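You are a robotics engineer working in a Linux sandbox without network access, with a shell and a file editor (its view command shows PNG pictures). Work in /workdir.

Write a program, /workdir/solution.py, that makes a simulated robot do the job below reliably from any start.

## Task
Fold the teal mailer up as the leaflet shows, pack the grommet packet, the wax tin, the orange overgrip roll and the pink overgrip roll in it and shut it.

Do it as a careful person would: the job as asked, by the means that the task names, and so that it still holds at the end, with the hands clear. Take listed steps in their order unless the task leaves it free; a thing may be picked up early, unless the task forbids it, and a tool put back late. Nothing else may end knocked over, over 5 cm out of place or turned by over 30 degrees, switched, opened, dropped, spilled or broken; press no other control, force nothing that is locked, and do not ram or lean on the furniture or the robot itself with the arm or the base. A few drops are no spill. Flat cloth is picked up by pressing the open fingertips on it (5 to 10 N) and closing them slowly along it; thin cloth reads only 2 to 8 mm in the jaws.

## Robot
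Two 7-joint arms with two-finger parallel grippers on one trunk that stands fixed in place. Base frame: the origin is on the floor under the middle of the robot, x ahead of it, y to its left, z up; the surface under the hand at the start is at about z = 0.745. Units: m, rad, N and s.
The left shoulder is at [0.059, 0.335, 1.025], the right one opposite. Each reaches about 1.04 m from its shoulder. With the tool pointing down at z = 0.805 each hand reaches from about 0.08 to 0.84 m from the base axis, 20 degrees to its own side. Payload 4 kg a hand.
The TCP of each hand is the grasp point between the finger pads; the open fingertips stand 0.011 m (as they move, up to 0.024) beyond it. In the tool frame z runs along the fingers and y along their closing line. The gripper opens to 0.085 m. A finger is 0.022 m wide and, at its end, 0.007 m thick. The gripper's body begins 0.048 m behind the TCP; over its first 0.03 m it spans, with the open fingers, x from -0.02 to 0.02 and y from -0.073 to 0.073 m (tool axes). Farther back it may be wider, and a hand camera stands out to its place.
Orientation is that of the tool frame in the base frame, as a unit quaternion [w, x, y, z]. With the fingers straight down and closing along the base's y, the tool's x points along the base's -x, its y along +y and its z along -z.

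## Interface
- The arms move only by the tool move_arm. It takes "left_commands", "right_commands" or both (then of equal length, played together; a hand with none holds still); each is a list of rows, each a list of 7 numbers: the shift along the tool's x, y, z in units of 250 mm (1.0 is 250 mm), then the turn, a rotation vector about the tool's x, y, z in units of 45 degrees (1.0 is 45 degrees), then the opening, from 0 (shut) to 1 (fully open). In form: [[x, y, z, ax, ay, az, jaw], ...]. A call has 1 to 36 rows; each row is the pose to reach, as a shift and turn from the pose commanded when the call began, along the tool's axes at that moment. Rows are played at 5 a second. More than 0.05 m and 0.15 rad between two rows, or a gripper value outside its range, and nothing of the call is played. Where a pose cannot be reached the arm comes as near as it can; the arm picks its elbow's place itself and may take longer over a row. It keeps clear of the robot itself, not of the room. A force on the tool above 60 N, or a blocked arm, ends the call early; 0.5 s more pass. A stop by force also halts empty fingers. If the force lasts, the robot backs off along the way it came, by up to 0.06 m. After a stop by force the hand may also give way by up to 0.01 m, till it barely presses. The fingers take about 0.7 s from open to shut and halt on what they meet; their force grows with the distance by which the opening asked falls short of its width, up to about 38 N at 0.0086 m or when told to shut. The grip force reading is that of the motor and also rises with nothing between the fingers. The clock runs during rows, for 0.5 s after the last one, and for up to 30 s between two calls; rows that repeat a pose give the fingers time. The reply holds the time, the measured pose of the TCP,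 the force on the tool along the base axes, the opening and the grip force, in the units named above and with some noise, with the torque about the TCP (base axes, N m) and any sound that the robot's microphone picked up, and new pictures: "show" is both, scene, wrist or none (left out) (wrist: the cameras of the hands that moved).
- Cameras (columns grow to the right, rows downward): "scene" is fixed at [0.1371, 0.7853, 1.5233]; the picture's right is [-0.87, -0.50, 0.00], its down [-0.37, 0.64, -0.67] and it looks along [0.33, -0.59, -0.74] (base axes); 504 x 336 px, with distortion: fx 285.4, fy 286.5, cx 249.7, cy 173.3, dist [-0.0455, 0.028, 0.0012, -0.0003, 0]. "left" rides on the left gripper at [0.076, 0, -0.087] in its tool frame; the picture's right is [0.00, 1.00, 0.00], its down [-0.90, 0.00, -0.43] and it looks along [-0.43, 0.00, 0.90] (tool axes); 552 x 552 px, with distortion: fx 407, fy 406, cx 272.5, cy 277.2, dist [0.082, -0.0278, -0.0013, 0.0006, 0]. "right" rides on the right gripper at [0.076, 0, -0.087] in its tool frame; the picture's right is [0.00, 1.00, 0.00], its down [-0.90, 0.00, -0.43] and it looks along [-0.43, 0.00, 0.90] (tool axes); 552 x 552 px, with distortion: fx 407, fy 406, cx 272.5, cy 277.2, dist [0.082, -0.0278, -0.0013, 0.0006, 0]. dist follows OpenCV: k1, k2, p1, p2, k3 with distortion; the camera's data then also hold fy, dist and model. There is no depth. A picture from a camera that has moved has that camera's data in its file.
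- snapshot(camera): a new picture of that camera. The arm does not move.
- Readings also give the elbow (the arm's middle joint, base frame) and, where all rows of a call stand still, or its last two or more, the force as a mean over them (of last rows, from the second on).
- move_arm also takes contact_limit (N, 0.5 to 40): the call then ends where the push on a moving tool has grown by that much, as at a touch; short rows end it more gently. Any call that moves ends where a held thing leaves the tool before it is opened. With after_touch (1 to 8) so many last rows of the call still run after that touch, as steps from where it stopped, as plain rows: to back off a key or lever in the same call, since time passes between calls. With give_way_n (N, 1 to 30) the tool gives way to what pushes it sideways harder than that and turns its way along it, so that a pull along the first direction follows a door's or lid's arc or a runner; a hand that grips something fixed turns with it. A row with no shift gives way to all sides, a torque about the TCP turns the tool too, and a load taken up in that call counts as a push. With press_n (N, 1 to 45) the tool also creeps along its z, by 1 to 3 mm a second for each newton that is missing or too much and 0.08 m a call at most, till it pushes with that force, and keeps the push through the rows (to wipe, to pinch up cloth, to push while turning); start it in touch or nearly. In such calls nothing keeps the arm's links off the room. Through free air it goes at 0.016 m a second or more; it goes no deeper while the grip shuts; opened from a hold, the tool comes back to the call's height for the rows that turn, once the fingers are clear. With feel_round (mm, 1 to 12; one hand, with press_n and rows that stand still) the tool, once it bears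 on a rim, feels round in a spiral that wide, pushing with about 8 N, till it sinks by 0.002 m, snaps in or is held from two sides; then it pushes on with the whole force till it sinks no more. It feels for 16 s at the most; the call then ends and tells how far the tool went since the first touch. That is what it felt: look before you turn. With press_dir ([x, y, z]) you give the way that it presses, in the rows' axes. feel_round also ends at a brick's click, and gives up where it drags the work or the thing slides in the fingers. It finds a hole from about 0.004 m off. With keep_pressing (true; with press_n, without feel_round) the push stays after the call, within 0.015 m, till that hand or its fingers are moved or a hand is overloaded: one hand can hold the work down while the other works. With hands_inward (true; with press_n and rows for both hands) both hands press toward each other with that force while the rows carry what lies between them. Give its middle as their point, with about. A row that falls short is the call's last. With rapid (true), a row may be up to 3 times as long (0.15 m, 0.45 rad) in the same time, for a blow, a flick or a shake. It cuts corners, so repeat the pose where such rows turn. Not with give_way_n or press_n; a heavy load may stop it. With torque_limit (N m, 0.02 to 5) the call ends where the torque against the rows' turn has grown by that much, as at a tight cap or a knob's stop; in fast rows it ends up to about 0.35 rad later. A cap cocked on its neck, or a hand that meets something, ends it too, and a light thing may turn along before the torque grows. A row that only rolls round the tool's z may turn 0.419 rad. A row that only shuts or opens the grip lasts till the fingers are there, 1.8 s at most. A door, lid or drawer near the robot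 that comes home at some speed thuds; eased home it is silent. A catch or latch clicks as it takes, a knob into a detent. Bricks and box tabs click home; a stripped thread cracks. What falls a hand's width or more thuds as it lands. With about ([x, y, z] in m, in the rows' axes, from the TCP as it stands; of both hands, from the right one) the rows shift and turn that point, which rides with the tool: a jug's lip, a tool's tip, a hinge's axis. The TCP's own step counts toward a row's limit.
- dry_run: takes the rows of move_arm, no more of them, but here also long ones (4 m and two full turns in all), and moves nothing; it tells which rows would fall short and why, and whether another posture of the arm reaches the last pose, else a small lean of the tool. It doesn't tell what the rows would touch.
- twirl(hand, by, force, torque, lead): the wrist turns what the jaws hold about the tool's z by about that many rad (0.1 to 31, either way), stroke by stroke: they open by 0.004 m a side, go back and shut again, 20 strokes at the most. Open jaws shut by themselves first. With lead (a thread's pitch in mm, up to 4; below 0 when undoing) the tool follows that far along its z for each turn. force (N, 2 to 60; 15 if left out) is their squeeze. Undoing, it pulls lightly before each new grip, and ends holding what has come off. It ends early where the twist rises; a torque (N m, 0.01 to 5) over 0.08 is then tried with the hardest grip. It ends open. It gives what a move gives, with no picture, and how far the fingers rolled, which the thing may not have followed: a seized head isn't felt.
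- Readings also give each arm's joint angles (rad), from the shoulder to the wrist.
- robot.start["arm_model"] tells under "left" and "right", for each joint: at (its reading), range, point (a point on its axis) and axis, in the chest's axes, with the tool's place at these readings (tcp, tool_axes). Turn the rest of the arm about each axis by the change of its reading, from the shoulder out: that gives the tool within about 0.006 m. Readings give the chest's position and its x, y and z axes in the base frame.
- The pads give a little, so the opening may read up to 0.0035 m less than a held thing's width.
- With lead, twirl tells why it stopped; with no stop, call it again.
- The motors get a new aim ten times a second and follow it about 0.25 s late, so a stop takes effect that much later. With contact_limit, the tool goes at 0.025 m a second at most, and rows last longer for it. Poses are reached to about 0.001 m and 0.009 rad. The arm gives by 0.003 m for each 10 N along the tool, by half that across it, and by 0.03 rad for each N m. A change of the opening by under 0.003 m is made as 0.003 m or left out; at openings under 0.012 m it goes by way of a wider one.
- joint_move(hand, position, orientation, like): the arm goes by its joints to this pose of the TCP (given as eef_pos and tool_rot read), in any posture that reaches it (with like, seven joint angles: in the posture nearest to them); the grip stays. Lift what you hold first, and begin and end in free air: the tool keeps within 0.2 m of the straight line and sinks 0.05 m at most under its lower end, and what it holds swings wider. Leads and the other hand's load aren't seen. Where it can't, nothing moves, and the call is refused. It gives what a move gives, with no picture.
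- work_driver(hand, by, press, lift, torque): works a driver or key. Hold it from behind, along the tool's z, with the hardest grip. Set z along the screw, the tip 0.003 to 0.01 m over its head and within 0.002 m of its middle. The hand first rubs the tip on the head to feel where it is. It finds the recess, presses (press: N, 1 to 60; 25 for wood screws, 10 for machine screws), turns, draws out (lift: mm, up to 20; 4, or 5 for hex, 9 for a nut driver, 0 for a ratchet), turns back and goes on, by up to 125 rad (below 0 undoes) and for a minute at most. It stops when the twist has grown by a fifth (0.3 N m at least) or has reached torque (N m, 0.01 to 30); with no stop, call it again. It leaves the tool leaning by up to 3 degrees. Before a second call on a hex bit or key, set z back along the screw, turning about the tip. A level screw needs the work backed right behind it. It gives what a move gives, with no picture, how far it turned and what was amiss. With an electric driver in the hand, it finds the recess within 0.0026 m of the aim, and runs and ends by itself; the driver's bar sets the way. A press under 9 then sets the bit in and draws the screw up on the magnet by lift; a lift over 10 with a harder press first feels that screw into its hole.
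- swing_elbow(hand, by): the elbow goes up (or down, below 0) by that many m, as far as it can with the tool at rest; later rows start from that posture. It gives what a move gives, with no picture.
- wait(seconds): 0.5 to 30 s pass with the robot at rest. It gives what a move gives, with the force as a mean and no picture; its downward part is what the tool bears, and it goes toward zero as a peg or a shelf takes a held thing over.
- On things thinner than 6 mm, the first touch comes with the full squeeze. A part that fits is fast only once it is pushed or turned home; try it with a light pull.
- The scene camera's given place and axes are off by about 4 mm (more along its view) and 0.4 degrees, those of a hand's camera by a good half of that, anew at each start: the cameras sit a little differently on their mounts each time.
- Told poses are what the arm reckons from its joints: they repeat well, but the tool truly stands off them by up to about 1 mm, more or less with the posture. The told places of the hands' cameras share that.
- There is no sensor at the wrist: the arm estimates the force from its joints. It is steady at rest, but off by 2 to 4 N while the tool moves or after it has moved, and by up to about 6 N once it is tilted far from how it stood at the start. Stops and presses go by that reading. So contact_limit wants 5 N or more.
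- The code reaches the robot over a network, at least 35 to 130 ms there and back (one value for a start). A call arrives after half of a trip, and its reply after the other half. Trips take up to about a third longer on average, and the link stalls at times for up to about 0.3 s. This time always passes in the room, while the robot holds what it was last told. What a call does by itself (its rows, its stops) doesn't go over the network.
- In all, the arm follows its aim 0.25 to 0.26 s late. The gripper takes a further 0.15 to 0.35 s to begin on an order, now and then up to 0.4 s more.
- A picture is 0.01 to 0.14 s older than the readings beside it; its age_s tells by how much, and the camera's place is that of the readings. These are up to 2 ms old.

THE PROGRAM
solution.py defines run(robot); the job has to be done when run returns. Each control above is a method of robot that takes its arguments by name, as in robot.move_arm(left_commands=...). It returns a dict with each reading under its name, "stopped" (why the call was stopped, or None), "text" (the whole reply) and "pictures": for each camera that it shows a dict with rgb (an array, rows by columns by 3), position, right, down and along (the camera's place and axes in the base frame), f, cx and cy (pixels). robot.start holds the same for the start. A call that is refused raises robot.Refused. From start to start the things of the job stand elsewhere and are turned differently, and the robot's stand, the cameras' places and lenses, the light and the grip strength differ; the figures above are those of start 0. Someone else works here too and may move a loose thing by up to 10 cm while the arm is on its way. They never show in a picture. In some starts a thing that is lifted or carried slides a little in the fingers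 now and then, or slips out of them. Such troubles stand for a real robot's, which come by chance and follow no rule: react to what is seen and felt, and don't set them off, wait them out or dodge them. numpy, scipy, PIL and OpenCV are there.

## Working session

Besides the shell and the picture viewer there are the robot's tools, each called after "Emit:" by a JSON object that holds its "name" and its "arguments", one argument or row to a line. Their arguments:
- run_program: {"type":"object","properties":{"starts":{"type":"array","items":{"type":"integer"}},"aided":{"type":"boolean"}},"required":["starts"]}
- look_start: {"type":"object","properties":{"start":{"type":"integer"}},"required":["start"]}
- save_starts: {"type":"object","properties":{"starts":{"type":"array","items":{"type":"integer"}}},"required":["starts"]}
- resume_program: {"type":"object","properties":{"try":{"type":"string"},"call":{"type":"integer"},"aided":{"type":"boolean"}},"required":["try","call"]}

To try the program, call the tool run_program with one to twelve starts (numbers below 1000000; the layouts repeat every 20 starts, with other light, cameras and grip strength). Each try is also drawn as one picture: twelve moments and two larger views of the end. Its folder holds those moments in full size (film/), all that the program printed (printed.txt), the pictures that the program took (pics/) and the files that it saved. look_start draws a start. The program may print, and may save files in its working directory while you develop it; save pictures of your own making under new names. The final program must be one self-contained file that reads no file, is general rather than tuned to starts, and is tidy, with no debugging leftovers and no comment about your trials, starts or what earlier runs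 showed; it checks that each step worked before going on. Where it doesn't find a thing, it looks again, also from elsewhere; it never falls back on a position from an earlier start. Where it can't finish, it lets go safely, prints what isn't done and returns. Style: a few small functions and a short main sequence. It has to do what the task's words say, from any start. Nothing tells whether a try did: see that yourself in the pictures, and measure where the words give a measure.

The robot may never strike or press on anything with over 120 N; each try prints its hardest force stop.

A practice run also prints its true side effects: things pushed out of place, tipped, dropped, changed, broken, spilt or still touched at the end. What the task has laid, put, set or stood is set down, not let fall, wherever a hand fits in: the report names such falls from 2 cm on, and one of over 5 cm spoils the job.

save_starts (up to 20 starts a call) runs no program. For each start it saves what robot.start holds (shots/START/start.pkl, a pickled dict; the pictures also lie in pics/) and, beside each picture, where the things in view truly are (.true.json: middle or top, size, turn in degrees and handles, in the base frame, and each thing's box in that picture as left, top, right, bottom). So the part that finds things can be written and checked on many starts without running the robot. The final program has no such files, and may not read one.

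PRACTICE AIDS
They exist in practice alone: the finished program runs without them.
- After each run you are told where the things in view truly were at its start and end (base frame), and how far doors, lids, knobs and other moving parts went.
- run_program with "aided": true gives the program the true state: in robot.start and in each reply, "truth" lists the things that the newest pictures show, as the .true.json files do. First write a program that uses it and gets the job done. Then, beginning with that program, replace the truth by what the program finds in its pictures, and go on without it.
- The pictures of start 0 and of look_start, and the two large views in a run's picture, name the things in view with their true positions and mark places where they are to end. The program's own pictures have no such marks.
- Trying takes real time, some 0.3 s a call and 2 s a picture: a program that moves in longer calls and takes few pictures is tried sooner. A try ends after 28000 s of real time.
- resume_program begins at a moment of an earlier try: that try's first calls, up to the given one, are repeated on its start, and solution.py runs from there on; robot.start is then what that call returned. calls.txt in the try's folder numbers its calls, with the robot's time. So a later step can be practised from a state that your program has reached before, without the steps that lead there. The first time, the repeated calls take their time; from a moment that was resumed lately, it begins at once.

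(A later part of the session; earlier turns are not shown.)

Emit:
{"name": "run_program", "arguments": {
  "starts": [109,118,119,1,3,4,200,202,205,207,210,212],
  "aided": true
}}

```text
start 109: the program ran to its end; ended at 788 s after 460 calls; force stops 1, the hardest at 60 N; side effects: none; picture: runs/072_start109/film.png
truly, at the start (base frame, m): teal mailer middle [0.361, 0.22, 0.746], turned -90.0 degrees; grommet packet middle [0.417, -0.265, 0.765], turned -158.0 degrees; teal mailer inside top [0.365, 0.22, 0.748], turned -90.0 degrees; wax tin middle [0.337, -0.292, 0.764], turned -162.0 degrees; orange overgrip roll middle [0.385, -0.17, 0.767], turned -162.0 degrees; pink overgrip roll middle [0.305, -0.197, 0.767], turned -142.0 degrees; order board middle [0.362, -0.233, 0.749], turned -162.0 degrees; red scrap tray middle [0.491, -0.475, 0.759], turned -90.0 degrees; teal mailer back wall middle [0.459, 0.22, 0.746], turned to -0.0 degrees (shut 90.0, open 0.0); teal mailer right back ear middle [0.458, 0.09, 0.746], turned to 0.0 degrees (shut 90.0, open 0.0); teal mailer right outer wall middle [0.361, 0.085, 0.746], turned to 0.0 degrees (shut 90.0, open 0.0); teal mailer right wall top middle [0.361, 0.05, 0.746], turned to 0.0 degrees (shut 90.0, open 0.0); teal mailer lid middle [0.555, 0.22, 0.746], turned to 0.0 degrees (shut 90.0, open 0.0); teal mailer right lid wing middle [0.557, 0.105, 0.746], turned to 0.0 degrees (shut 90.0, open 0.0); teal mailer right inner wall middle [0.361, 0.016, 0.746], turned to 0.0 degrees (shut 90.0, open 0.0); teal mailer front wall middle [0.263, 0.22, 0.746], turned to 0.0 degrees (shut 90.0, open 0.0)
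truly, at the end (base frame, m): teal mailer middle [0.544, 0.164, 0.746], turned -86.0 degrees; teal mailer right wall top middle [0.552, 0.064, 0.809], turned to 93.0 degrees (shut 90.0, open 0.0); teal mailer left wall top middle [0.537, 0.264, 0.809], turned to 91.2 degrees (shut 90.0, open 0.0); teal mailer right lid wing middle [0.55, 0.072, 0.784], turned to 89.0 degrees (shut 90.0, open 0.0); teal mailer right front ear middle [0.515, 0.061, 0.777], turned to 89.6 degrees (shut 90.0, open 0.0); teal mailer left lid wing middle [0.537, 0.256, 0.784], turned to 89.0 degrees (shut 90.0, open 0.0); teal mailer right outer wall middle [0.552, 0.061, 0.778], turned to 89.6 degrees (shut 90.0, open 0.0); teal mailer right inner wall middle [0.551, 0.068, 0.778], turned to 86.4 degrees (shut 90.0, open 0.0); teal mailer lid middle [0.545, 0.164, 0.808], turned to 90.3 degrees (shut 90.0, open 0.0); teal mailer left front ear middle [0.5, 0.261, 0.777], turned to 89.6 degrees (shut 90.0, open 0.0); teal mailer left outer wall middle [0.537, 0.267, 0.778], turned to 89.6 degrees (shut 90.0, open 0.0); teal mailer left inner wall middle [0.537, 0.26, 0.778], turned to 88.2 degrees (shut 90.0, open 0.0); teal mailer tuck flap middle [0.48, 0.159, 0.778], turned to 89.3 degrees (shut 90.0, open 0.0); teal mailer front wall middle [0.477, 0.159, 0.778], turned to 89.2 degrees (shut 90.0, open 0.0); teal mailer back wall middle [0.61, 0.169, 0.778], turned to 91.1 degrees (shut 90.0, open 0.0); mailer leaflet middle [0.807, 0.249, 0.878], turned -100.0 degrees
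truly, parts that move: teal mailer back wall turns from 90 (shut) to 0 (open) degrees: -0 at the start, -0.1 to 94.4 on the way, 91.1 at the end; teal mailer right back ear turns from 90 (shut) to 0 (open) degrees: 0 at the start, -1.2 to 154.3 on the way, 89.6 at the end; teal mailer right outer wall turns from 90 (shut) to 0 (open) degrees: 0 at the start, 0 to 90.4 on the way, 89.6 at the end; teal mailer right wall top turns from 90 (shut) to 0 (open) degrees: 0 at the start, -1.4 to 98.3 on the way, 93 at the end; teal mailer lid turns from 90 (shut) to 0 (open) degrees: 0 at the start, -1.8 to 90.3 on the way, 90.3 at the end; teal mailer right lid wing turns from 90 (shut) to 0 (open) degrees: 0 at the start, -0.1 to 90.7 on the way, 89 at the end; teal mailer right inner wall turns from 90 (shut) to 0 (open) degrees: 0 at the start, 0 to 105.1 on the way, 86.4 at the end; teal mailer front wall turns from 90 (shut) to 0 (open) degrees: 0 at the start, 0 to 90.7 on the way, 89.2 at the end
Setback in 'stand_side': stopped in row 8 (left hand): the force on the tool passed its limit at 60 N (the readings are from after the stop); the commanded pose is now the measured one.
The mailer is folded, packed and shut.

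start 118: the program ran to its end; ended at 762 s after 462 calls; force stops 0; side effects: none; picture: runs/072_start118/film.png
truly, at the start (base frame, m): teal mailer middle [0.457, 0.237, 0.746], turned -79.0 degrees; grommet packet middle [0.624, -0.186, 0.765], turned -179.0 degrees; teal mailer inside top [0.461, 0.238, 0.748], turned -79.0 degrees; wax tin middle [0.54, -0.182, 0.764], turned 177.0 degrees; orange overgrip roll middle [0.63, -0.087, 0.767], turned 177.0 degrees; pink overgrip roll middle [0.546, -0.082, 0.767], turned -163.0 degrees; teal mailer back wall middle [0.553, 0.256, 0.746], turned to -0.0 degrees (shut 90.0, open 0.0); teal mailer left outer wall middle [0.43, 0.369, 0.746], turned to 0.0 degrees (shut 90.0, open 0.0); teal mailer front wall middle [0.361, 0.218, 0.746], turned to 0.0 degrees (shut 90.0, open 0.0); teal mailer left back ear middle [0.526, 0.383, 0.746], turned to 0.0 degrees (shut 90.0, open 0.0); teal mailer right outer wall middle [0.483, 0.104, 0.746], turned to 0.0 degrees (shut 90.0, open 0.0); teal mailer left wall top middle [0.423, 0.403, 0.746], turned to 0.0 degrees (shut 90.0, open 0.0); teal mailer right back ear middle [0.577, 0.128, 0.746], turned to 0.0 degrees (shut 90.0, open 0.0); teal mailer left front ear middle [0.336, 0.345, 0.746], turned to -0.0 degrees (shut 90.0, open 0.0); teal mailer lid middle [0.647, 0.275, 0.746], turned to 0.0 degrees (shut 90.0, open 0.0); teal mailer right wall top middle [0.49, 0.07, 0.746], turned to 0.0 degrees (shut 90.0, open 0.0)
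truly, at the end (base frame, m): teal mailer middle [0.544, 0.164, 0.746], turned -86.0 degrees; teal mailer right wall top middle [0.55, 0.064, 0.809], turned to 93.0 degrees (shut 90.0, open 0.0); teal mailer left wall top middle [0.537, 0.264, 0.809], turned to 90.9 degrees (shut 90.0, open 0.0); teal mailer right lid wing middle [0.549, 0.071, 0.785], turned to 89.0 degrees (shut 90.0, open 0.0); teal mailer right front ear middle [0.513, 0.061, 0.777], turned to 89.6 degrees (shut 90.0, open 0.0); teal mailer left lid wing middle [0.537, 0.256, 0.785], turned to 89.0 degrees (shut 90.0, open 0.0); teal mailer left front ear middle [0.5, 0.261, 0.777], turned to 89.6 degrees (shut 90.0, open 0.0); teal mailer lid middle [0.544, 0.164, 0.808], turned to 89.9 degrees (shut 90.0, open 0.0); teal mailer right outer wall middle [0.55, 0.06, 0.778], turned to 89.6 degrees (shut 90.0, open 0.0); teal mailer right inner wall middle [0.55, 0.068, 0.778], turned to 86.3 degrees (shut 90.0, open 0.0); teal mailer left outer wall middle [0.537, 0.267, 0.778], turned to 89.6 degrees (shut 90.0, open 0.0); teal mailer left inner wall middle [0.538, 0.26, 0.778], turned to 88.5 degrees (shut 90.0, open 0.0); teal mailer tuck flap middle [0.48, 0.16, 0.779], turned to 89.7 degrees (shut 90.0, open 0.0); teal mailer front wall middle [0.477, 0.159, 0.778], turned to 89.3 degrees (shut 90.0, open 0.0); teal mailer back wall middle [0.61, 0.168, 0.778], turned to 91.1 degrees (shut 90.0, open 0.0); order board middle [0.585, -0.136, 0.749], turned 177.0 degrees
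truly, parts that move: teal mailer back wall turns from 90 (shut) to 0 (open) degrees: -0 at the start, -0 to 95.3 on the way, 91.1 at the end; teal mailer left outer wall turns from 90 (shut) to 0 (open) degrees: 0 at the start, 0 to 93.3 on the way, 89.6 at the end; teal mailer front wall turns from 90 (shut) to 0 (open) degrees: 0 at the start, 0 to 90.8 on the way, 89.3 at the end; teal mailer left back ear turns from 90 (shut) to 0 (open) degrees: 0 at the start, -1.3 to 156.7 on the way, 89.6 at the end; teal mailer right outer wall turns from 90 (shut) to 0 (open) degrees: 0 at the start, 0 to 90.6 on the way, 89.6 at the end; teal mailer left wall top turns from 90 (shut) to 0 (open) degrees: 0 at the start, 0 to 99.1 on the way, 90.9 at the end; teal mailer right back ear turns from 90 (shut) to 0 (open) degrees: 0 at the start, -1.3 to 153.7 on the way, 89.6 at the end; teal mailer left front ear turns from 90 (shut) to 0 (open) degrees: -0 at the start, -0.8 to 156.7 on the way, 89.6 at the end
Setback in 'pack': the fingers missed the wax tin.
The mailer is folded, packed and shut.

start 119: the program ran to its end; ended at 787 s after 474 calls; force stops 0; side effects: none; picture: runs/072_start119/film.png
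truly, at the start (base frame, m): teal mailer middle [0.457, 0.238, 0.746], turned -96.0 degrees; grommet packet middle [0.406, -0.124, 0.765], turned 13.0 degrees; teal mailer inside top [0.461, 0.238, 0.748], turned -96.0 degrees; wax tin middle [0.489, -0.11, 0.764], turned 9.0 degrees; orange overgrip roll middle [0.422, -0.222, 0.767], turned 9.0 degrees; pink overgrip roll middle [0.505, -0.209, 0.767], turned 29.0 degrees; teal mailer back wall middle [0.555, 0.228, 0.746], turned to -0.0 degrees (shut 90.0, open 0.0); teal mailer right outer wall middle [0.443, 0.104, 0.746], turned to 0.0 degrees (shut 90.0, open 0.0); teal mailer front wall middle [0.36, 0.249, 0.746], turned to 0.0 degrees (shut 90.0, open 0.0); teal mailer right back ear middle [0.54, 0.099, 0.746], turned to 0.0 degrees (shut 90.0, open 0.0); teal mailer left outer wall middle [0.471, 0.373, 0.746], turned to 0.0 degrees (shut 90.0, open 0.0); teal mailer left back ear middle [0.567, 0.357, 0.746], turned to 0.0 degrees (shut 90.0, open 0.0); teal mailer lid middle [0.651, 0.218, 0.746], turned to 0.0 degrees (shut 90.0, open 0.0); teal mailer right wall top middle [0.439, 0.07, 0.746], turned to 0.0 degrees (shut 90.0, open 0.0); order board middle [0.455, -0.164, 0.749], turned 9.0 degrees; teal mailer left wall top middle [0.475, 0.407, 0.746], turned to 0.0 degrees (shut 90.0, open 0.0)
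truly, at the end (base frame, m): teal mailer middle [0.544, 0.167, 0.746], turned -86.0 degrees; teal mailer right wall top middle [0.552, 0.067, 0.809], turned to 92.2 degrees (shut 90.0, open 0.0); teal mailer left wall top middle [0.537, 0.267, 0.809], turned to 91.1 degrees (shut 90.0, open 0.0); teal mailer right lid wing middle [0.551, 0.075, 0.785], turned to 89.0 degrees (shut 90.0, open 0.0); teal mailer right front ear middle [0.515, 0.064, 0.777], turned to 89.6 degrees (shut 90.0, open 0.0); teal mailer left lid wing middle [0.537, 0.259, 0.785], turned to 89.0 degrees (shut 90.0, open 0.0); teal mailer left front ear middle [0.5, 0.264, 0.777], turned to 89.6 degrees (shut 90.0, open 0.0); teal mailer lid middle [0.545, 0.167, 0.808], turned to 90.4 degrees (shut 90.0, open 0.0); teal mailer right outer wall middle [0.552, 0.064, 0.778], turned to 89.6 degrees (shut 90.0, open 0.0); teal mailer right inner wall middle [0.551, 0.071, 0.778], turned to 87.1 degrees (shut 90.0, open 0.0); teal mailer left outer wall middle [0.537, 0.27, 0.778], turned to 89.6 degrees (shut 90.0, open 0.0); teal mailer left inner wall middle [0.537, 0.263, 0.778], turned to 88.2 degrees (shut 90.0, open 0.0); teal mailer tuck flap middle [0.481, 0.162, 0.779], turned to 89.2 degrees (shut 90.0, open 0.0); teal mailer front wall middle [0.478, 0.162, 0.778], turned to 89.2 degrees (shut 90.0, open 0.0); teal mailer back wall middle [0.61, 0.172, 0.778], turned to 90.7 degrees (shut 90.0, open 0.0); order board middle [0.455, -0.164, 0.749], turned 9.0 degrees
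truly, parts that move: teal mailer back wall turns from 90 (shut) to 0 (open) degrees: -0 at the start, -0.1 to 95.7 on the way, 90.7 at the end; teal mailer right outer wall turns from 90 (shut) to 0 (open) degrees: 0 at the start, 0 to 90.5 on the way, 89.6 at the end; teal mailer front wall turns from 90 (shut) to 0 (open) degrees: 0 at the start, 0 to 91 on the way, 89.2 at the end; teal mailer right back ear turns from 90 (shut) to 0 (open) degrees: 0 at the start, -1.3 to 154.1 on the way, 89.6 at the end; teal mailer left outer wall turns from 90 (shut) to 0 (open) degrees: 0 at the start, 0 to 91.6 on the way, 89.6 at the end; teal mailer left back ear turns from 90 (shut) to 0 (open) degrees: 0 at the start, -1.3 to 154.3 on the way, 89.9 at the end; teal mailer lid turns from 90 (shut) to 0 (open) degrees: 0 at the start, -2 to 90.4 on the way, 90.4 at the end; teal mailer right wall top turns from 90 (shut) to 0 (open) degrees: 0 at the start, 0 to 98.8 on the way, 92.2 at the end
Setback in 'pack': the fingers missed the orange overgrip roll.
The mailer is folded, packed and shut.

start 1: the program ran to its end; ended at 742 s after 441 calls; force stops 0; side effects: none; picture: runs/072_start1/film.png
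truly, at the start (base frame, m): teal mailer middle [0.409, 0.299, 0.746], turned -81.0 degrees; grommet packet middle [0.509, -0.232, 0.765], turned 163.0 degrees; teal mailer inside top [0.413, 0.299, 0.748], turned -81.0 degrees; wax tin middle [0.431, -0.201, 0.764], turned 159.0 degrees; orange overgrip roll middle [0.545, -0.139, 0.767], turned 159.0 degrees; pink overgrip roll middle [0.467, -0.108, 0.767], turned 179.0 degrees; teal mailer right back ear middle [0.526, 0.186, 0.746], turned to 0.0 degrees (shut 90.0, open 0.0); teal mailer right outer wall middle [0.431, 0.165, 0.746], turned to 0.0 degrees (shut 90.0, open 0.0); teal mailer back wall middle [0.506, 0.315, 0.746], turned to -0.0 degrees (shut 90.0, open 0.0); teal mailer right wall top middle [0.437, 0.131, 0.746], turned to 0.0 degrees (shut 90.0, open 0.0); order board middle [0.487, -0.172, 0.749], turned 159.0 degrees; teal mailer right lid wing middle [0.621, 0.216, 0.746], turned to 0.0 degrees (shut 90.0, open 0.0); teal mailer right inner wall middle [0.442, 0.097, 0.746], turned to 0.0 degrees (shut 90.0, open 0.0); teal mailer lid middle [0.601, 0.33, 0.746], turned to 0.0 degrees (shut 90.0, open 0.0); teal mailer right front ear middle [0.335, 0.155, 0.746], turned to -0.0 degrees (shut 90.0, open 0.0); teal mailer front wall middle [0.313, 0.283, 0.746], turned to 0.0 degrees (shut 90.0, open 0.0)
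truly, at the end (base frame, m): teal mailer middle [0.544, 0.165, 0.746], turned -86.0 degrees; teal mailer right wall top middle [0.55, 0.065, 0.809], turned to 92.1 degrees (shut 90.0, open 0.0); teal mailer left wall top middle [0.537, 0.265, 0.809], turned to 91.2 degrees (shut 90.0, open 0.0); teal mailer right lid wing middle [0.549, 0.073, 0.785], turned to 89.0 degrees (shut 90.0, open 0.0); teal mailer right front ear middle [0.513, 0.063, 0.777], turned to 89.6 degrees (shut 90.0, open 0.0); teal mailer left lid wing middle [0.537, 0.257, 0.785], turned to 89.0 degrees (shut 90.0, open 0.0); teal mailer left front ear middle [0.5, 0.263, 0.777], turned to 89.6 degrees (shut 90.0, open 0.0); teal mailer lid middle [0.544, 0.165, 0.808], turned to 90.0 degrees (shut 90.0, open 0.0); teal mailer right outer wall middle [0.551, 0.062, 0.778], turned to 89.6 degrees (shut 90.0, open 0.0); teal mailer right inner wall middle [0.55, 0.069, 0.778], turned to 87.2 degrees (shut 90.0, open 0.0); teal mailer left outer wall middle [0.537, 0.268, 0.778], turned to 89.6 degrees (shut 90.0, open 0.0); teal mailer left inner wall middle [0.537, 0.261, 0.778], turned to 88.2 degrees (shut 90.0, open 0.0); teal mailer tuck flap middle [0.48, 0.161, 0.779], turned to 89.7 degrees (shut 90.0, open 0.0); teal mailer front wall middle [0.477, 0.161, 0.778], turned to 89.2 degrees (shut 90.0, open 0.0); teal mailer back wall middle [0.609, 0.17, 0.778], turned to 91.1 degrees (shut 90.0, open 0.0); order board middle [0.487, -0.172, 0.749], turned 159.0 degrees
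truly, parts that move: teal mailer right back ear turns from 90 (shut) to 0 (open) degrees: 0 at the start, -1.2 to 154.4 on the way, 89.6 at the end; teal mailer right outer wall turns from 90 (shut) to 0 (open) degrees: 0 at the start, -0.1 to 90.4 on the way, 89.6 at the end; teal mailer back wall turns from 90 (shut) to 0 (open) degrees: -0 at the start, -0 to 94.8 on the way, 91.1 at the end; teal mailer right wall top turns from 90 (shut) to 0 (open) degrees: 0 at the start, 0 to 99.2 on the way, 92.1 at the end; teal mailer right lid wing turns from 90 (shut) to 0 (open) degrees: 0 at the start, 0 to 90.5 on the way, 89 at the end; teal mailer right inner wall turns from 90 (shut) to 0 (open) degrees: 0 at the start, 0 to 105.1 on the way, 87.2 at the end; teal mailer lid turns from 90 (shut) to 0 (open) degrees: 0 at the start, -2.1 to 90 on the way, 90 at the end; teal mailer right front ear turns from 90 (shut) to 0 (open) degrees: -0 at the start, -0.9 to 153.8 on the way, 89.6 at the end
The mailer is folded, packed and shut.

start 3: the program ran to its end; ended at 825 s after 510 calls; force stops 0; side effects: none; picture: runs/072_start3/film.png
truly, at the start (base frame, m): teal mailer middle [0.358, 0.216, 0.746], turned -75.0 degrees; grommet packet middle [0.345, -0.217, 0.765], turned 75.0 degrees; teal mailer inside top [0.362, 0.217, 0.748], turned -75.0 degrees; wax tin middle [0.373, -0.138, 0.764], turned 71.0 degrees; orange overgrip roll middle [0.439, -0.25, 0.767], turned 71.0 degrees; pink overgrip roll middle [0.467, -0.171, 0.767], turned 91.0 degrees; order board middle [0.404, -0.193, 0.749], turned 71.0 degrees; red scrap tray middle [0.491, -0.425, 0.759], turned -90.0 degrees; teal mailer right lid wing middle [0.577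, 0.153, 0.746], turned to 0.0 degrees (shut 90.0, open 0.0); teal mailer right back ear middle [0.484, 0.115, 0.746], turned to 0.0 degrees (shut 90.0, open 0.0); teal mailer back wall middle [0.453, 0.241, 0.746], turned to -0.0 degrees (shut 90.0, open 0.0); teal mailer lid middle [0.546, 0.265, 0.746], turned to 0.0 degrees (shut 90.0, open 0.0); teal mailer right outer wall middle [0.392, 0.085, 0.746], turned to 0.0 degrees (shut 90.0, open 0.0); teal mailer tuck flap middle [0.636, 0.288, 0.746], turned to -0.0 degrees (shut 90.0, open 0.0); teal mailer right wall top middle [0.401, 0.052, 0.746], turned to 0.0 degrees (shut 90.0, open 0.0); teal mailer left lid wing middle [0.519, 0.377, 0.746], turned to 0.0 degrees (shut 90.0, open 0.0)
truly, at the end (base frame, m): teal mailer middle [0.544, 0.164, 0.746], turned -85.0 degrees; teal mailer right wall top middle [0.552, 0.065, 0.809], turned to 92.2 degrees (shut 90.0, open 0.0); teal mailer left wall top middle [0.536, 0.264, 0.81], turned to 90.0 degrees (shut 90.0, open 0.0); teal mailer right lid wing middle [0.551, 0.072, 0.784], turned to 89.0 degrees (shut 90.0, open 0.0); teal mailer right front ear middle [0.515, 0.062, 0.777], turned to 89.6 degrees (shut 90.0, open 0.0); teal mailer left lid wing middle [0.536, 0.257, 0.784], turned to 88.8 degrees (shut 90.0, open 0.0); teal mailer right outer wall middle [0.552, 0.061, 0.778], turned to 89.6 degrees (shut 90.0, open 0.0); teal mailer right inner wall middle [0.552, 0.068, 0.778], turned to 87.2 degrees (shut 90.0, open 0.0); teal mailer lid middle [0.545, 0.164, 0.808], turned to 90.6 degrees (shut 90.0, open 0.0); teal mailer left front ear middle [0.499, 0.261, 0.777], turned to 89.6 degrees (shut 90.0, open 0.0); teal mailer left outer wall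 middle [0.536, 0.268, 0.778], turned to 89.6 degrees (shut 90.0, open 0.0); teal mailer left inner wall middle [0.536, 0.261, 0.778], turned to 89.5 degrees (shut 90.0, open 0.0); teal mailer tuck flap middle [0.48, 0.159, 0.779], turned to 89.0 degrees (shut 90.0, open 0.0); teal mailer front wall middle [0.477, 0.159, 0.778], turned to 89.3 degrees (shut 90.0, open 0.0); teal mailer back wall middle [0.61, 0.17, 0.778], turned to 90.7 degrees (shut 90.0, open 0.0); order board middle [0.404, -0.193, 0.749], turned 71.0 degrees
truly, parts that move: teal mailer right lid wing turns from 90 (shut) to 0 (open) degrees: 0 at the start, 0 to 90.4 on the way, 89 at the end; teal mailer right back ear turns from 90 (shut) to 0 (open) degrees: 0 at the start, -1.2 to 154.8 on the way, 89.6 at the end; teal mailer back wall turns from 90 (shut) to 0 (open) degrees: -0 at the start, -0.1 to 94.5 on the way, 90.7 at the end; teal mailer lid turns from 90 (shut) to 0 (open) degrees: 0 at the start, -2.6 to 90.6 on the way, 90.6 at the end; teal mailer right outer wall turns from 90 (shut) to 0 (open) degrees: 0 at the start, 0 to 90.4 on the way, 89.6 at the end; teal mailer tuck flap turns from 90 (shut) to 0 (open) degrees: -0 at the start, -0 to 109 on the way, 89 at the end; teal mailer right wall top turns from 90 (shut) to 0 (open) degrees: 0 at the start, -1.1 to 99.1 on the way, 92.2 at the end; teal mailer left lid wing turns from 90 (shut) to 0 (open) degrees: 0 at the start, 0 to 90.7 on the way, 88.8 at the end
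Setback in 'pack': something is in the way at the grommet packet.
Setback in 'pack': something is in the way at the grommet packet.
Setback in 'pack': something is in the way at the wax tin.
Setback in 'pack': something is in the way at the wax tin.
The mailer is folded, packed and shut.

start 4: the program ran to its end; ended at 792 s after 474 calls; force stops 1, the hardest at 60 N; side effects: none; picture: runs/072_start4/film.png
truly, at the start (base frame, m): teal mailer middle [0.362, 0.25, 0.746], turned -81.0 degrees; grommet packet middle [0.311, -0.186, 0.765], turned -4.0 degrees; teal mailer inside top [0.366, 0.251, 0.748], turned -81.0 degrees; wax tin middle [0.394, -0.198, 0.764], turned -8.0 degrees; orange overgrip roll middle [0.297, -0.285, 0.767], turned -8.0 degrees; pink overgrip roll middle [0.38, -0.297, 0.767], turned 12.0 degrees; teal mailer right back ear middle [0.479, 0.138, 0.746], turned to 0.0 degrees (shut 90.0, open 0.0); teal mailer right lid wing middle [0.575, 0.168, 0.746], turned to 0.0 degrees (shut 90.0, open 0.0); teal mailer back wall middle [0.459, 0.266, 0.746], turned to -0.0 degrees (shut 90.0, open 0.0); teal mailer right outer wall middle [0.384, 0.117, 0.746], turned to 0.0 degrees (shut 90.0, open 0.0); teal mailer lid middle [0.554, 0.282, 0.746], turned to 0.0 degrees (shut 90.0, open 0.0); teal mailer right wall top middle [0.39, 0.083, 0.746], turned to 0.0 degrees (shut 90.0, open 0.0); teal mailer right inner wall middle [0.395, 0.049, 0.746], turned to 0.0 degrees (shut 90.0, open 0.0); teal mailer tuck flap middle [0.646, 0.297, 0.746], turned to -0.0 degrees (shut 90.0, open 0.0); red scrap tray middle [0.491, -0.475, 0.759], turned -90.0 degrees; order board middle [0.345, -0.239, 0.749], turned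 -8.0 degrees
truly, at the end (base frame, m): teal mailer middle [0.544, 0.165, 0.746], turned -86.0 degrees; teal mailer right wall top middle [0.551, 0.065, 0.809], turned to 91.4 degrees (shut 90.0, open 0.0); teal mailer left wall top middle [0.538, 0.266, 0.809], turned to 90.9 degrees (shut 90.0, open 0.0); teal mailer right lid wing middle [0.55, 0.073, 0.785], turned to 89.0 degrees (shut 90.0, open 0.0); teal mailer right front ear middle [0.514, 0.063, 0.777], turned to 89.6 degrees (shut 90.0, open 0.0); teal mailer left lid wing middle [0.538, 0.258, 0.785], turned to 89.0 degrees (shut 90.0, open 0.0); teal mailer lid middle [0.545, 0.166, 0.808], turned to 90.3 degrees (shut 90.0, open 0.0); teal mailer right outer wall middle [0.551, 0.062, 0.778], turned to 89.6 degrees (shut 90.0, open 0.0); teal mailer right inner wall middle [0.55, 0.069, 0.778], turned to 88.0 degrees (shut 90.0, open 0.0); teal mailer left front ear middle [0.501, 0.263, 0.777], turned to 89.6 degrees (shut 90.0, open 0.0); teal mailer left outer wall middle [0.538, 0.269, 0.778], turned to 89.6 degrees (shut 90.0, open 0.0); teal mailer left inner wall middle [0.538, 0.262, 0.778], turned to 88.5 degrees (shut 90.0, open 0.0); teal mailer tuck flap middle [0.48, 0.161, 0.779], turned to 89.4 degrees (shut 90.0, open 0.0); teal mailer front wall middle [0.477, 0.161, 0.778], turned to 89.4 degrees (shut 90.0, open 0.0); teal mailer back wall middle [0.61, 0.17, 0.778], turned to 90.9 degrees (shut 90.0, open 0.0); mailer leaflet middle [0.816, 0.21, 0.878], turned -85.0 degrees
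truly, parts that move: teal mailer right back ear turns from 90 (shut) to 0 (open) degrees: 0 at the start, -1.2 to 154.5 on the way, 89.6 at the end; teal mailer right lid wing turns from 90 (shut) to 0 (open) degrees: 0 at the start, 0 to 89.8 on the way, 89 at the end; teal mailer back wall turns from 90 (shut) to 0 (open) degrees: -0 at the start, -0.1 to 94.3 on the way, 90.9 at the end; teal mailer right outer wall turns from 90 (shut) to 0 (open) degrees: 0 at the start, 0 to 90.8 on the way, 89.6 at the end; teal mailer lid turns from 90 (shut) to 0 (open) degrees: 0 at the start, -2 to 90.3 on the way, 90.3 at the end; teal mailer right wall top turns from 90 (shut) to 0 (open) degrees: 0 at the start, 0 to 99.4 on the way, 91.4 at the end; teal mailer right inner wall turns from 90 (shut) to 0 (open) degrees: 0 at the start, 0 to 107.7 on the way, 88 at the end; teal mailer tuck flap turns from 90 (shut) to 0 (open) degrees: -0 at the start, -0 to 111.2 on the way, 89.4 at the end
Setback in 'stand_side': stopped in row 8 (left hand): the force on the tool passed its limit at 60 N (the readings are from after the stop); the commanded pose is now the measured one.
The mailer is folded, packed and shut.

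start 200: the program ran to its end; ended at 752 s after 441 calls; force stops 0; side effects: none; picture: runs/072_start200/film.png
truly, at the start (base frame, m): teal mailer middle [0.356, 0.292, 0.746], turned -71.0 degrees; grommet packet middle [0.403, -0.127, 0.765], turned -50.0 degrees; teal mailer inside top [0.36, 0.293, 0.748], turned -71.0 degrees; wax tin middle [0.453, -0.195, 0.764], turned -54.0 degrees; orange overgrip roll middle [0.322, -0.187, 0.767], turned -54.0 degrees; pink overgrip roll middle [0.372, -0.254, 0.767], turned -34.0 degrees; order board middle [0.389, -0.189, 0.749], turned -54.0 degrees; teal mailer right back ear middle [0.49, 0.2, 0.746], turned to 0.0 degrees (shut 90.0, open 0.0); teal mailer back wall middle [0.449, 0.324, 0.746], turned to -0.0 degrees (shut 90.0, open 0.0); red scrap tray middle [0.491, -0.425, 0.759], turned -90.0 degrees; teal mailer right lid wing middle [0.579, 0.246, 0.746], turned to 0.0 degrees (shut 90.0, open 0.0); teal mailer lid middle [0.54, 0.355, 0.746], turned to 0.0 degrees (shut 90.0, open 0.0); teal mailer right outer wall middle [0.4, 0.164, 0.746], turned to 0.0 degrees (shut 90.0, open 0.0); teal mailer right wall top middle [0.411, 0.131, 0.746], turned to 0.0 degrees (shut 90.0, open 0.0); teal mailer right inner wall middle [0.422, 0.099, 0.746], turned to 0.0 degrees (shut 90.0, open 0.0); teal mailer tuck flap middle [0.628, 0.385, 0.746], turned to -0.0 degrees (shut 90.0, open 0.0)
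truly, at the end (base frame, m): teal mailer middle [0.545, 0.165, 0.746], turned -86.0 degrees; teal mailer right wall top middle [0.551, 0.065, 0.809], turned to 92.9 degrees (shut 90.0, open 0.0); teal mailer left wall top middle [0.538, 0.265, 0.809], turned to 91.1 degrees (shut 90.0, open 0.0); teal mailer right lid wing middle [0.55, 0.073, 0.784], turned to 89.0 degrees (shut 90.0, open 0.0); teal mailer right front ear middle [0.515, 0.063, 0.777], turned to 89.6 degrees (shut 90.0, open 0.0); teal mailer left lid wing middle [0.538, 0.257, 0.784], turned to 89.0 degrees (shut 90.0, open 0.0); teal mailer left front ear middle [0.501, 0.263, 0.777], turned to 89.6 degrees (shut 90.0, open 0.0); teal mailer lid middle [0.545, 0.165, 0.808], turned to 90.5 degrees (shut 90.0, open 0.0); teal mailer right outer wall middle [0.552, 0.062, 0.778], turned to 89.6 degrees (shut 90.0, open 0.0); teal mailer right inner wall middle [0.551, 0.069, 0.778], turned to 86.4 degrees (shut 90.0, open 0.0); teal mailer left outer wall middle [0.538, 0.268, 0.778], turned to 89.6 degrees (shut 90.0, open 0.0); teal mailer left inner wall middle [0.538, 0.261, 0.778], turned to 88.2 degrees (shut 90.0, open 0.0); teal mailer tuck flap middle [0.481, 0.161, 0.778], turned to 89.2 degrees (shut 90.0, open 0.0); teal mailer front wall middle [0.478, 0.161, 0.778], turned to 89.4 degrees (shut 90.0, open 0.0); teal mailer back wall middle [0.611, 0.17, 0.778], turned to 90.9 degrees (shut 90.0, open 0.0); mailer leaflet middle [0.798, 0.293, 0.878], turned -91.0 degrees
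truly, parts that move: teal mailer right back ear turns from 90 (shut) to 0 (open) degrees: 0 at the start, -1.2 to 153.1 on the way, 89.6 at the end; teal mailer back wall turns from 90 (shut) to 0 (open) degrees: -0 at the start, -0.1 to 94 on the way, 90.9 at the end; teal mailer right lid wing turns from 90 (shut) to 0 (open) degrees: 0 at the start, 0 to 90.8 on the way, 89 at the end; teal mailer lid turns from 90 (shut) to 0 (open) degrees: 0 at the start, -1.6 to 90.5 on the way, 90.5 at the end; teal mailer right outer wall turns from 90 (shut) to 0 (open) degrees: 0 at the start, 0 to 90.4 on the way, 89.6 at the end; teal mailer right wall top turns from 90 (shut) to 0 (open) degrees: 0 at the start, 0 to 99 on the way, 92.9 at the end; teal mailer right inner wall turns from 90 (shut) to 0 (open) degrees: 0 at the start, 0 to 106 on the way, 86.4 at the end; teal mailer tuck flap turns from 90 (shut) to 0 (open) degrees: -0 at the start, -0 to 115.7 on the way, 89.2 at the end
The mailer is folded, packed and shut.

start 202: the program ran to its end; ended at 731 s after 442 calls; force stops 0; side effects: none; picture: runs/072_start202/film.png
truly, at the start (base frame, m): teal mailer middle [0.363, 0.178, 0.746], turned -99.0 degrees; grommet packet middle [0.522, -0.2, 0.765], turned -177.0 degrees; teal mailer inside top [0.367, 0.177, 0.748], turned -99.0 degrees; wax tin middle [0.438, -0.198, 0.764], turned 179.0 degrees; orange overgrip roll middle [0.524, -0.1, 0.767], turned 179.0 degrees; pink overgrip roll middle [0.44, -0.098, 0.767], turned -161.0 degrees; order board middle [0.481, -0.151, 0.749], turned 179.0 degrees; teal mailer lid middle [0.556, 0.148, 0.746], turned to 0.0 degrees (shut 90.0, open 0.0); teal mailer back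 wall middle [0.46, 0.163, 0.746], turned to -0.0 degrees (shut 90.0, open 0.0); teal mailer left lid wing middle [0.574, 0.262, 0.746], turned to 0.0 degrees (shut 90.0, open 0.0); teal mailer left back ear middle [0.478, 0.291, 0.746], turned to 0.0 degrees (shut 90.0, open 0.0); teal mailer tuck flap middle [0.647, 0.134, 0.746], turned to -0.0 degrees (shut 90.0, open 0.0); teal mailer right lid wing middle [0.54, 0.034, 0.746], turned to 0.0 degrees (shut 90.0, open 0.0); teal mailer right back ear middle [0.439, 0.035, 0.746], turned to 0.0 degrees (shut 90.0, open 0.0); teal mailer left outer wall middle [0.384, 0.311, 0.746], turned to 0.0 degrees (shut 90.0, open 0.0); teal mailer left wall top middle [0.389, 0.345, 0.746], turned to 0.0 degrees (shut 90.0, open 0.0)
truly, at the end (base frame, m): teal mailer middle [0.545, 0.164, 0.746], turned -86.0 degrees; teal mailer right wall top middle [0.552, 0.064, 0.809], turned to 93.3 degrees (shut 90.0, open 0.0); teal mailer left wall top middle [0.537, 0.264, 0.809], turned to 91.6 degrees (shut 90.0, open 0.0); teal mailer right lid wing middle [0.55, 0.072, 0.785], turned to 89.0 degrees (shut 90.0, open 0.0); teal mailer right front ear middle [0.515, 0.062, 0.777], turned to 89.6 degrees (shut 90.0, open 0.0); teal mailer left lid wing middle [0.537, 0.256, 0.785], turned to 89.0 degrees (shut 90.0, open 0.0); teal mailer lid middle [0.545, 0.164, 0.809], turned to 89.5 degrees (shut 90.0, open 0.0); teal mailer left front ear middle [0.5, 0.262, 0.777], turned to 89.6 degrees (shut 90.0, open 0.0); teal mailer right outer wall middle [0.552, 0.061, 0.778], turned to 89.6 degrees (shut 90.0, open 0.0); teal mailer right inner wall middle [0.552, 0.068, 0.778], turned to 86.0 degrees (shut 90.0, open 0.0);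 teal mailer left outer wall middle [0.537, 0.268, 0.778], turned to 89.6 degrees (shut 90.0, open 0.0); teal mailer left inner wall middle [0.538, 0.261, 0.778], turned to 87.8 degrees (shut 90.0, open 0.0); teal mailer tuck flap middle [0.481, 0.16, 0.78], turned to 90.1 degrees (shut 90.0, open 0.0); teal mailer front wall middle [0.478, 0.16, 0.778], turned to 89.2 degrees (shut 90.0, open 0.0); teal mailer back wall middle [0.61, 0.169, 0.778], turned to 91.2 degrees (shut 90.0, open 0.0); order board middle [0.481, -0.151, 0.749], turned 179.0 degrees
truly, parts that move: teal mailer lid turns from 90 (shut) to 0 (open) degrees: 0 at the start, -2.1 to 89.5 on the way, 89.5 at the end; teal mailer back wall turns from 90 (shut) to 0 (open) degrees: -0 at the start, -0.1 to 94.4 on the way, 91.2 at the end; teal mailer left lid wing turns from 90 (shut) to 0 (open) degrees: 0 at the start, 0 to 90.8 on the way, 89 at the end; teal mailer left back ear turns from 90 (shut) to 0 (open) degrees: 0 at the start, -1.2 to 155.7 on the way, 89.6 at the end; teal mailer tuck flap turns from 90 (shut) to 0 (open) degrees: -0 at the start, -0 to 117.3 on the way, 90.1 at the end; teal mailer right lid wing turns from 90 (shut) to 0 (open) degrees: 0 at the start, 0 to 90.3 on the way, 89 at the end; teal mailer right back ear turns from 90 (shut) to 0 (open) degrees: 0 at the start, -1.2 to 153.9 on the way, 89.6 at the end; teal mailer left outer wall turns from 90 (shut) to 0 (open) degrees: 0 at the start, 0 to 92.9 on the way, 89.6 at the end
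The mailer is folded, packed and shut.

start 205: the program ran to its end; ended at 751 s after 440 calls; force stops 0; side effects: none; picture: runs/072_start205/film.png
truly, at the start (base frame, m): teal mailer middle [0.362, 0.158, 0.746], turned -78.0 degrees; grommet packet middle [0.454, -0.179, 0.765], turned -18.0 degrees; teal mailer inside top [0.366, 0.159, 0.748], turned -78.0 degrees; wax tin middle [0.531, -0.21, 0.764], turned -22.0 degrees; orange overgrip roll middle [0.416, -0.271, 0.767], turned -22.0 degrees; pink overgrip roll middle [0.494, -0.303, 0.767], turned -2.0 degrees; teal mailer right lid wing middle [0.578, 0.086, 0.746], turned to 0.0 degrees (shut 90.0, open 0.0); teal mailer right back ear middle [0.483, 0.051, 0.746], turned to 0.0 degrees (shut 90.0, open 0.0); teal mailer lid middle [0.552, 0.199, 0.746], turned to 0.0 degrees (shut 90.0, open 0.0); teal mailer back wall middle [0.458, 0.179, 0.746], turned to -0.0 degrees (shut 90.0, open 0.0); teal mailer tuck flap middle [0.643, 0.218, 0.746], turned to -0.0 degrees (shut 90.0, open 0.0); teal mailer right outer wall middle [0.39, 0.026, 0.746], turned to 0.0 degrees (shut 90.0, open 0.0); teal mailer right wall top middle [0.397, -0.008, 0.746], turned to 0.0 degrees (shut 90.0, open 0.0); order board middle [0.474, -0.239, 0.749], turned -22.0 degrees; teal mailer right inner wall middle [0.404, -0.041, 0.746], turned to 0.0 degrees (shut 90.0, open 0.0); mailer leaflet middle [0.812, 0.062, 0.878], turned -92.0 degrees
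truly, at the end (base frame, m): teal mailer middle [0.543, 0.165, 0.746], turned -87.0 degrees; teal mailer right wall top middle [0.549, 0.065, 0.809], turned to 91.3 degrees (shut 90.0, open 0.0); teal mailer left wall top middle [0.537, 0.265, 0.809], turned to 92.4 degrees (shut 90.0, open 0.0); teal mailer right lid wing middle [0.548, 0.073, 0.785], turned to 89.0 degrees (shut 90.0, open 0.0); teal mailer right front ear middle [0.513, 0.063, 0.777], turned to 89.6 degrees (shut 90.0, open 0.0); teal mailer left lid wing middle [0.537, 0.257, 0.785], turned to 89.0 degrees (shut 90.0, open 0.0); teal mailer left front ear middle [0.5, 0.263, 0.777], turned to 89.6 degrees (shut 90.0, open 0.0); teal mailer lid middle [0.544, 0.165, 0.809], turned to 89.8 degrees (shut 90.0, open 0.0); teal mailer right outer wall middle [0.55, 0.062, 0.778], turned to 89.6 degrees (shut 90.0, open 0.0); teal mailer right inner wall middle [0.549, 0.069, 0.778], turned to 88.1 degrees (shut 90.0, open 0.0); teal mailer left outer wall middle [0.537, 0.268, 0.778], turned to 89.6 degrees (shut 90.0, open 0.0); teal mailer left inner wall middle [0.537, 0.261, 0.778], turned to 87.0 degrees (shut 90.0, open 0.0); teal mailer tuck flap middle [0.48, 0.161, 0.78], turned to 89.9 degrees (shut 90.0, open 0.0); teal mailer front wall middle [0.477, 0.161, 0.778], turned to 89.1 degrees (shut 90.0, open 0.0); teal mailer back wall middle [0.609, 0.169, 0.778], turned to 91.0 degrees (shut 90.0, open 0.0); mailer leaflet middle [0.812, 0.062, 0.878], turned -92.0 degrees
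truly, parts that move: teal mailer right lid wing turns from 90 (shut) to 0 (open) degrees: 0 at the start, 0 to 90.5 on the way, 89 at the end; teal mailer right back ear turns from 90 (shut) to 0 (open) degrees: 0 at the start, -1.3 to 153.4 on the way, 89.6 at the end; teal mailer lid turns from 90 (shut) to 0 (open) degrees: 0 at the start, -2.1 to 89.8 on the way, 89.8 at the end; teal mailer back wall turns from 90 (shut) to 0 (open) degrees: -0 at the start, -0.1 to 95 on the way, 91 at the end; teal mailer tuck flap turns from 90 (shut) to 0 (open) degrees: -0 at the start, -0 to 112.3 on the way, 89.9 at the end; teal mailer right outer wall turns from 90 (shut) to 0 (open) degrees: 0 at the start, 0 to 90.4 on the way, 89.6 at the end; teal mailer right wall top turns from 90 (shut) to 0 (open) degrees: 0 at the start, 0 to 99.4 on the way, 91.3 at the end; teal mailer right inner wall turns from 90 (shut) to 0 (open) degrees: 0 at the start, 0 to 108.4 on the way, 88.1 at the end
The mailer is folded, packed and shut.

start 207: the program ran to its end; ended at 765 s after 441 calls; force stops 0; side effects: none; picture: runs/072_start207/film.png
truly, at the start (base frame, m): teal mailer middle [0.459, 0.258, 0.746], turned -84.0 degrees; grommet packet middle [0.373, -0.117, 0.765], turned 87.0 degrees; teal mailer inside top [0.463, 0.258, 0.748], turned -84.0 degrees; wax tin middle [0.384, -0.034, 0.764], turned 83.0 degrees; orange overgrip roll middle [0.472, -0.13, 0.767], turned 83.0 degrees; pink overgrip roll middle [0.483, -0.046, 0.767], turned 103.0 degrees; teal mailer left back ear middle [0.543, 0.396, 0.746], turned to 0.0 degrees (shut 90.0, open 0.0); order board middle [0.426, -0.082, 0.749], turned 83.0 degrees; teal mailer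 left outer wall middle [0.446, 0.392, 0.746], turned to 0.0 degrees (shut 90.0, open 0.0); teal mailer back wall middle [0.557, 0.267, 0.746], turned to -0.0 degrees (shut 90.0, open 0.0); teal mailer left wall top middle [0.443, 0.427, 0.746], turned to 0.0 degrees (shut 90.0, open 0.0); teal mailer left inner wall middle [0.439, 0.461, 0.746], turned to 0.0 degrees (shut 90.0, open 0.0); teal mailer left lid wing middle [0.643, 0.392, 0.746], turned to 0.0 degrees (shut 90.0, open 0.0); teal mailer lid middle [0.653, 0.277, 0.746], turned to 0.0 degrees (shut 90.0, open 0.0); teal mailer left front ear middle [0.35, 0.377, 0.746], turned to -0.0 degrees (shut 90.0, open 0.0); teal mailer front wall middle [0.362, 0.248, 0.746], turned to 0.0 degrees (shut 90.0, open 0.0)
truly, at the end (base frame, m): teal mailer middle [0.545, 0.166, 0.746], turned -86.0 degrees; teal mailer right wall top middle [0.553, 0.066, 0.809], turned to 92.2 degrees (shut 90.0, open 0.0); teal mailer left wall top middle [0.537, 0.266, 0.809], turned to 91.9 degrees (shut 90.0, open 0.0); teal mailer right lid wing middle [0.551, 0.074, 0.785], turned to 89.0 degrees (shut 90.0, open 0.0); teal mailer right front ear middle [0.516, 0.064, 0.777], turned to 89.6 degrees (shut 90.0, open 0.0); teal mailer left lid wing middle [0.537, 0.258, 0.785], turned to 89.0 degrees (shut 90.0, open 0.0); teal mailer lid middle [0.545, 0.166, 0.808], turned to 90.0 degrees (shut 90.0, open 0.0); teal mailer right outer wall middle [0.553, 0.063, 0.778], turned to 89.6 degrees (shut 90.0, open 0.0); teal mailer left front ear middle [0.5, 0.263, 0.777], turned to 89.6 degrees (shut 90.0, open 0.0); teal mailer right inner wall middle [0.552, 0.07, 0.778], turned to 87.2 degrees (shut 90.0, open 0.0); teal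 mailer left outer wall middle [0.537, 0.27, 0.778], turned to 89.6 degrees (shut 90.0, open 0.0); teal mailer left inner wall middle [0.537, 0.262, 0.778], turned to 87.4 degrees (shut 90.0, open 0.0); teal mailer tuck flap middle [0.481, 0.161, 0.779], turned to 89.6 degrees (shut 90.0, open 0.0); teal mailer front wall middle [0.478, 0.161, 0.778], turned to 89.4 degrees (shut 90.0, open 0.0); teal mailer back wall middle [0.611, 0.171, 0.778], turned to 91.0 degrees (shut 90.0, open 0.0); order board middle [0.426, -0.082, 0.749], turned 83.0 degrees
truly, parts that move: teal mailer left back ear turns from 90 (shut) to 0 (open) degrees: 0 at the start, -1.3 to 155 on the way, 89.6 at the end; teal mailer left outer wall turns from 90 (shut) to 0 (open) degrees: 0 at the start, 0 to 91.6 on the way, 89.6 at the end; teal mailer back wall turns from 90 (shut) to 0 (open) degrees: -0 at the start, -0.1 to 95.3 on the way, 91 at the end; teal mailer left wall top turns from 90 (shut) to 0 (open) degrees: 0 at the start, -1.1 to 97.7 on the way, 91.9 at the end; teal mailer left inner wall turns from 90 (shut) to 0 (open) degrees: 0 at the start, 0 to 102.6 on the way, 87.4 at the end; teal mailer left lid wing turns from 90 (shut) to 0 (open) degrees: 0 at the start, 0 to 90.8 on the way, 89 at the end; teal mailer lid turns from 90 (shut) to 0 (open) degrees: 0 at the start, -2.3 to 90 on the way, 90 at the end; teal mailer left front ear turns from 90 (shut) to 0 (open) degrees: -0 at the start, -0.9 to 157 on the way, 89.6 at the end
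The mailer is folded, packed and shut.

start 210: the program ran to its end; ended at 790 s after 441 calls; force stops 0; side effects: none; picture: runs/072_start210/film.png
truly, at the start (base frame, m): teal mailer middle [0.416, 0.162, 0.746], turned -86.0 degrees; grommet packet middle [0.487, -0.274, 0.765], turned -113.0 degrees; teal mailer inside top [0.42, 0.162, 0.748], turned -86.0 degrees; wax tin middle [0.449, -0.349, 0.764], turned -117.0 degrees; orange overgrip roll middle [0.397, -0.229, 0.767], turned -117.0 degrees; pink overgrip roll middle [0.36, -0.304, 0.767], turned -97.0 degrees; red scrap tray middle [0.541, -0.525, 0.759], turned -90.0 degrees; order board middle [0.425, -0.29, 0.749], turned -117.0 degrees; teal mailer right outer wall middle [0.424, 0.027, 0.746], turned to 0.0 degrees (shut 90.0, open 0.0); teal mailer right back ear middle [0.52, 0.038, 0.746], turned to 0.0 degrees (shut 90.0, open 0.0); teal mailer right wall top middle [0.426, -0.008, 0.746], turned to 0.0 degrees (shut 90.0, open 0.0); teal mailer right inner wall middle [0.428, -0.042, 0.746], turned to 0.0 degrees (shut 90.0, open 0.0); teal mailer back wall middle [0.514, 0.168, 0.746], turned to -0.0 degrees (shut 90.0, open 0.0); teal mailer right front ear middle [0.327, 0.026, 0.746], turned to -0.0 degrees (shut 90.0, open 0.0); teal mailer front wall middle [0.318, 0.156, 0.746], turned to 0.0 degrees (shut 90.0, open 0.0); teal mailer right lid wing middle [0.619, 0.058, 0.746], turned to 0.0 degrees (shut 90.0, open 0.0)
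truly, at the end (base frame, m): teal mailer middle [0.544, 0.164, 0.746], turned -86.0 degrees; teal mailer right wall top middle [0.551, 0.064, 0.809], turned to 92.7 degrees (shut 90.0, open 0.0); teal mailer left wall top middle [0.537, 0.264, 0.809], turned to 91.4 degrees (shut 90.0, open 0.0); teal mailer right lid wing middle [0.55, 0.071, 0.785], turned to 89.0 degrees (shut 90.0, open 0.0); teal mailer right front ear middle [0.514, 0.061, 0.777], turned to 89.6 degrees (shut 90.0, open 0.0); teal mailer left lid wing middle [0.537, 0.256, 0.785], turned to 89.0 degrees (shut 90.0, open 0.0); teal mailer right outer wall middle [0.551, 0.06, 0.778], turned to 89.6 degrees (shut 90.0, open 0.0); teal mailer left front ear middle [0.5, 0.261, 0.777], turned to 89.6 degrees (shut 90.0, open 0.0); teal mailer lid middle [0.545, 0.164, 0.808], turned to 90.0 degrees (shut 90.0, open 0.0); teal mailer right inner wall middle [0.551, 0.067, 0.778], turned to 86.7 degrees (shut 90.0, open 0.0); teal mailer left outer wall middle [0.537, 0.267, 0.778], turned to 89.6 degrees (shut 90.0, open 0.0); teal mailer left inner wall middle [0.537, 0.26, 0.778], turned to 88.0 degrees (shut 90.0, open 0.0); teal mailer tuck flap middle [0.48, 0.159, 0.779], turned to 89.6 degrees (shut 90.0, open 0.0); teal mailer front wall middle [0.477, 0.159, 0.778], turned to 89.2 degrees (shut 90.0, open 0.0); teal mailer back wall middle [0.61, 0.168, 0.778], turned to 91.1 degrees (shut 90.0, open 0.0); mailer leaflet middle [0.852, 0.148, 0.878], turned -97.0 degrees
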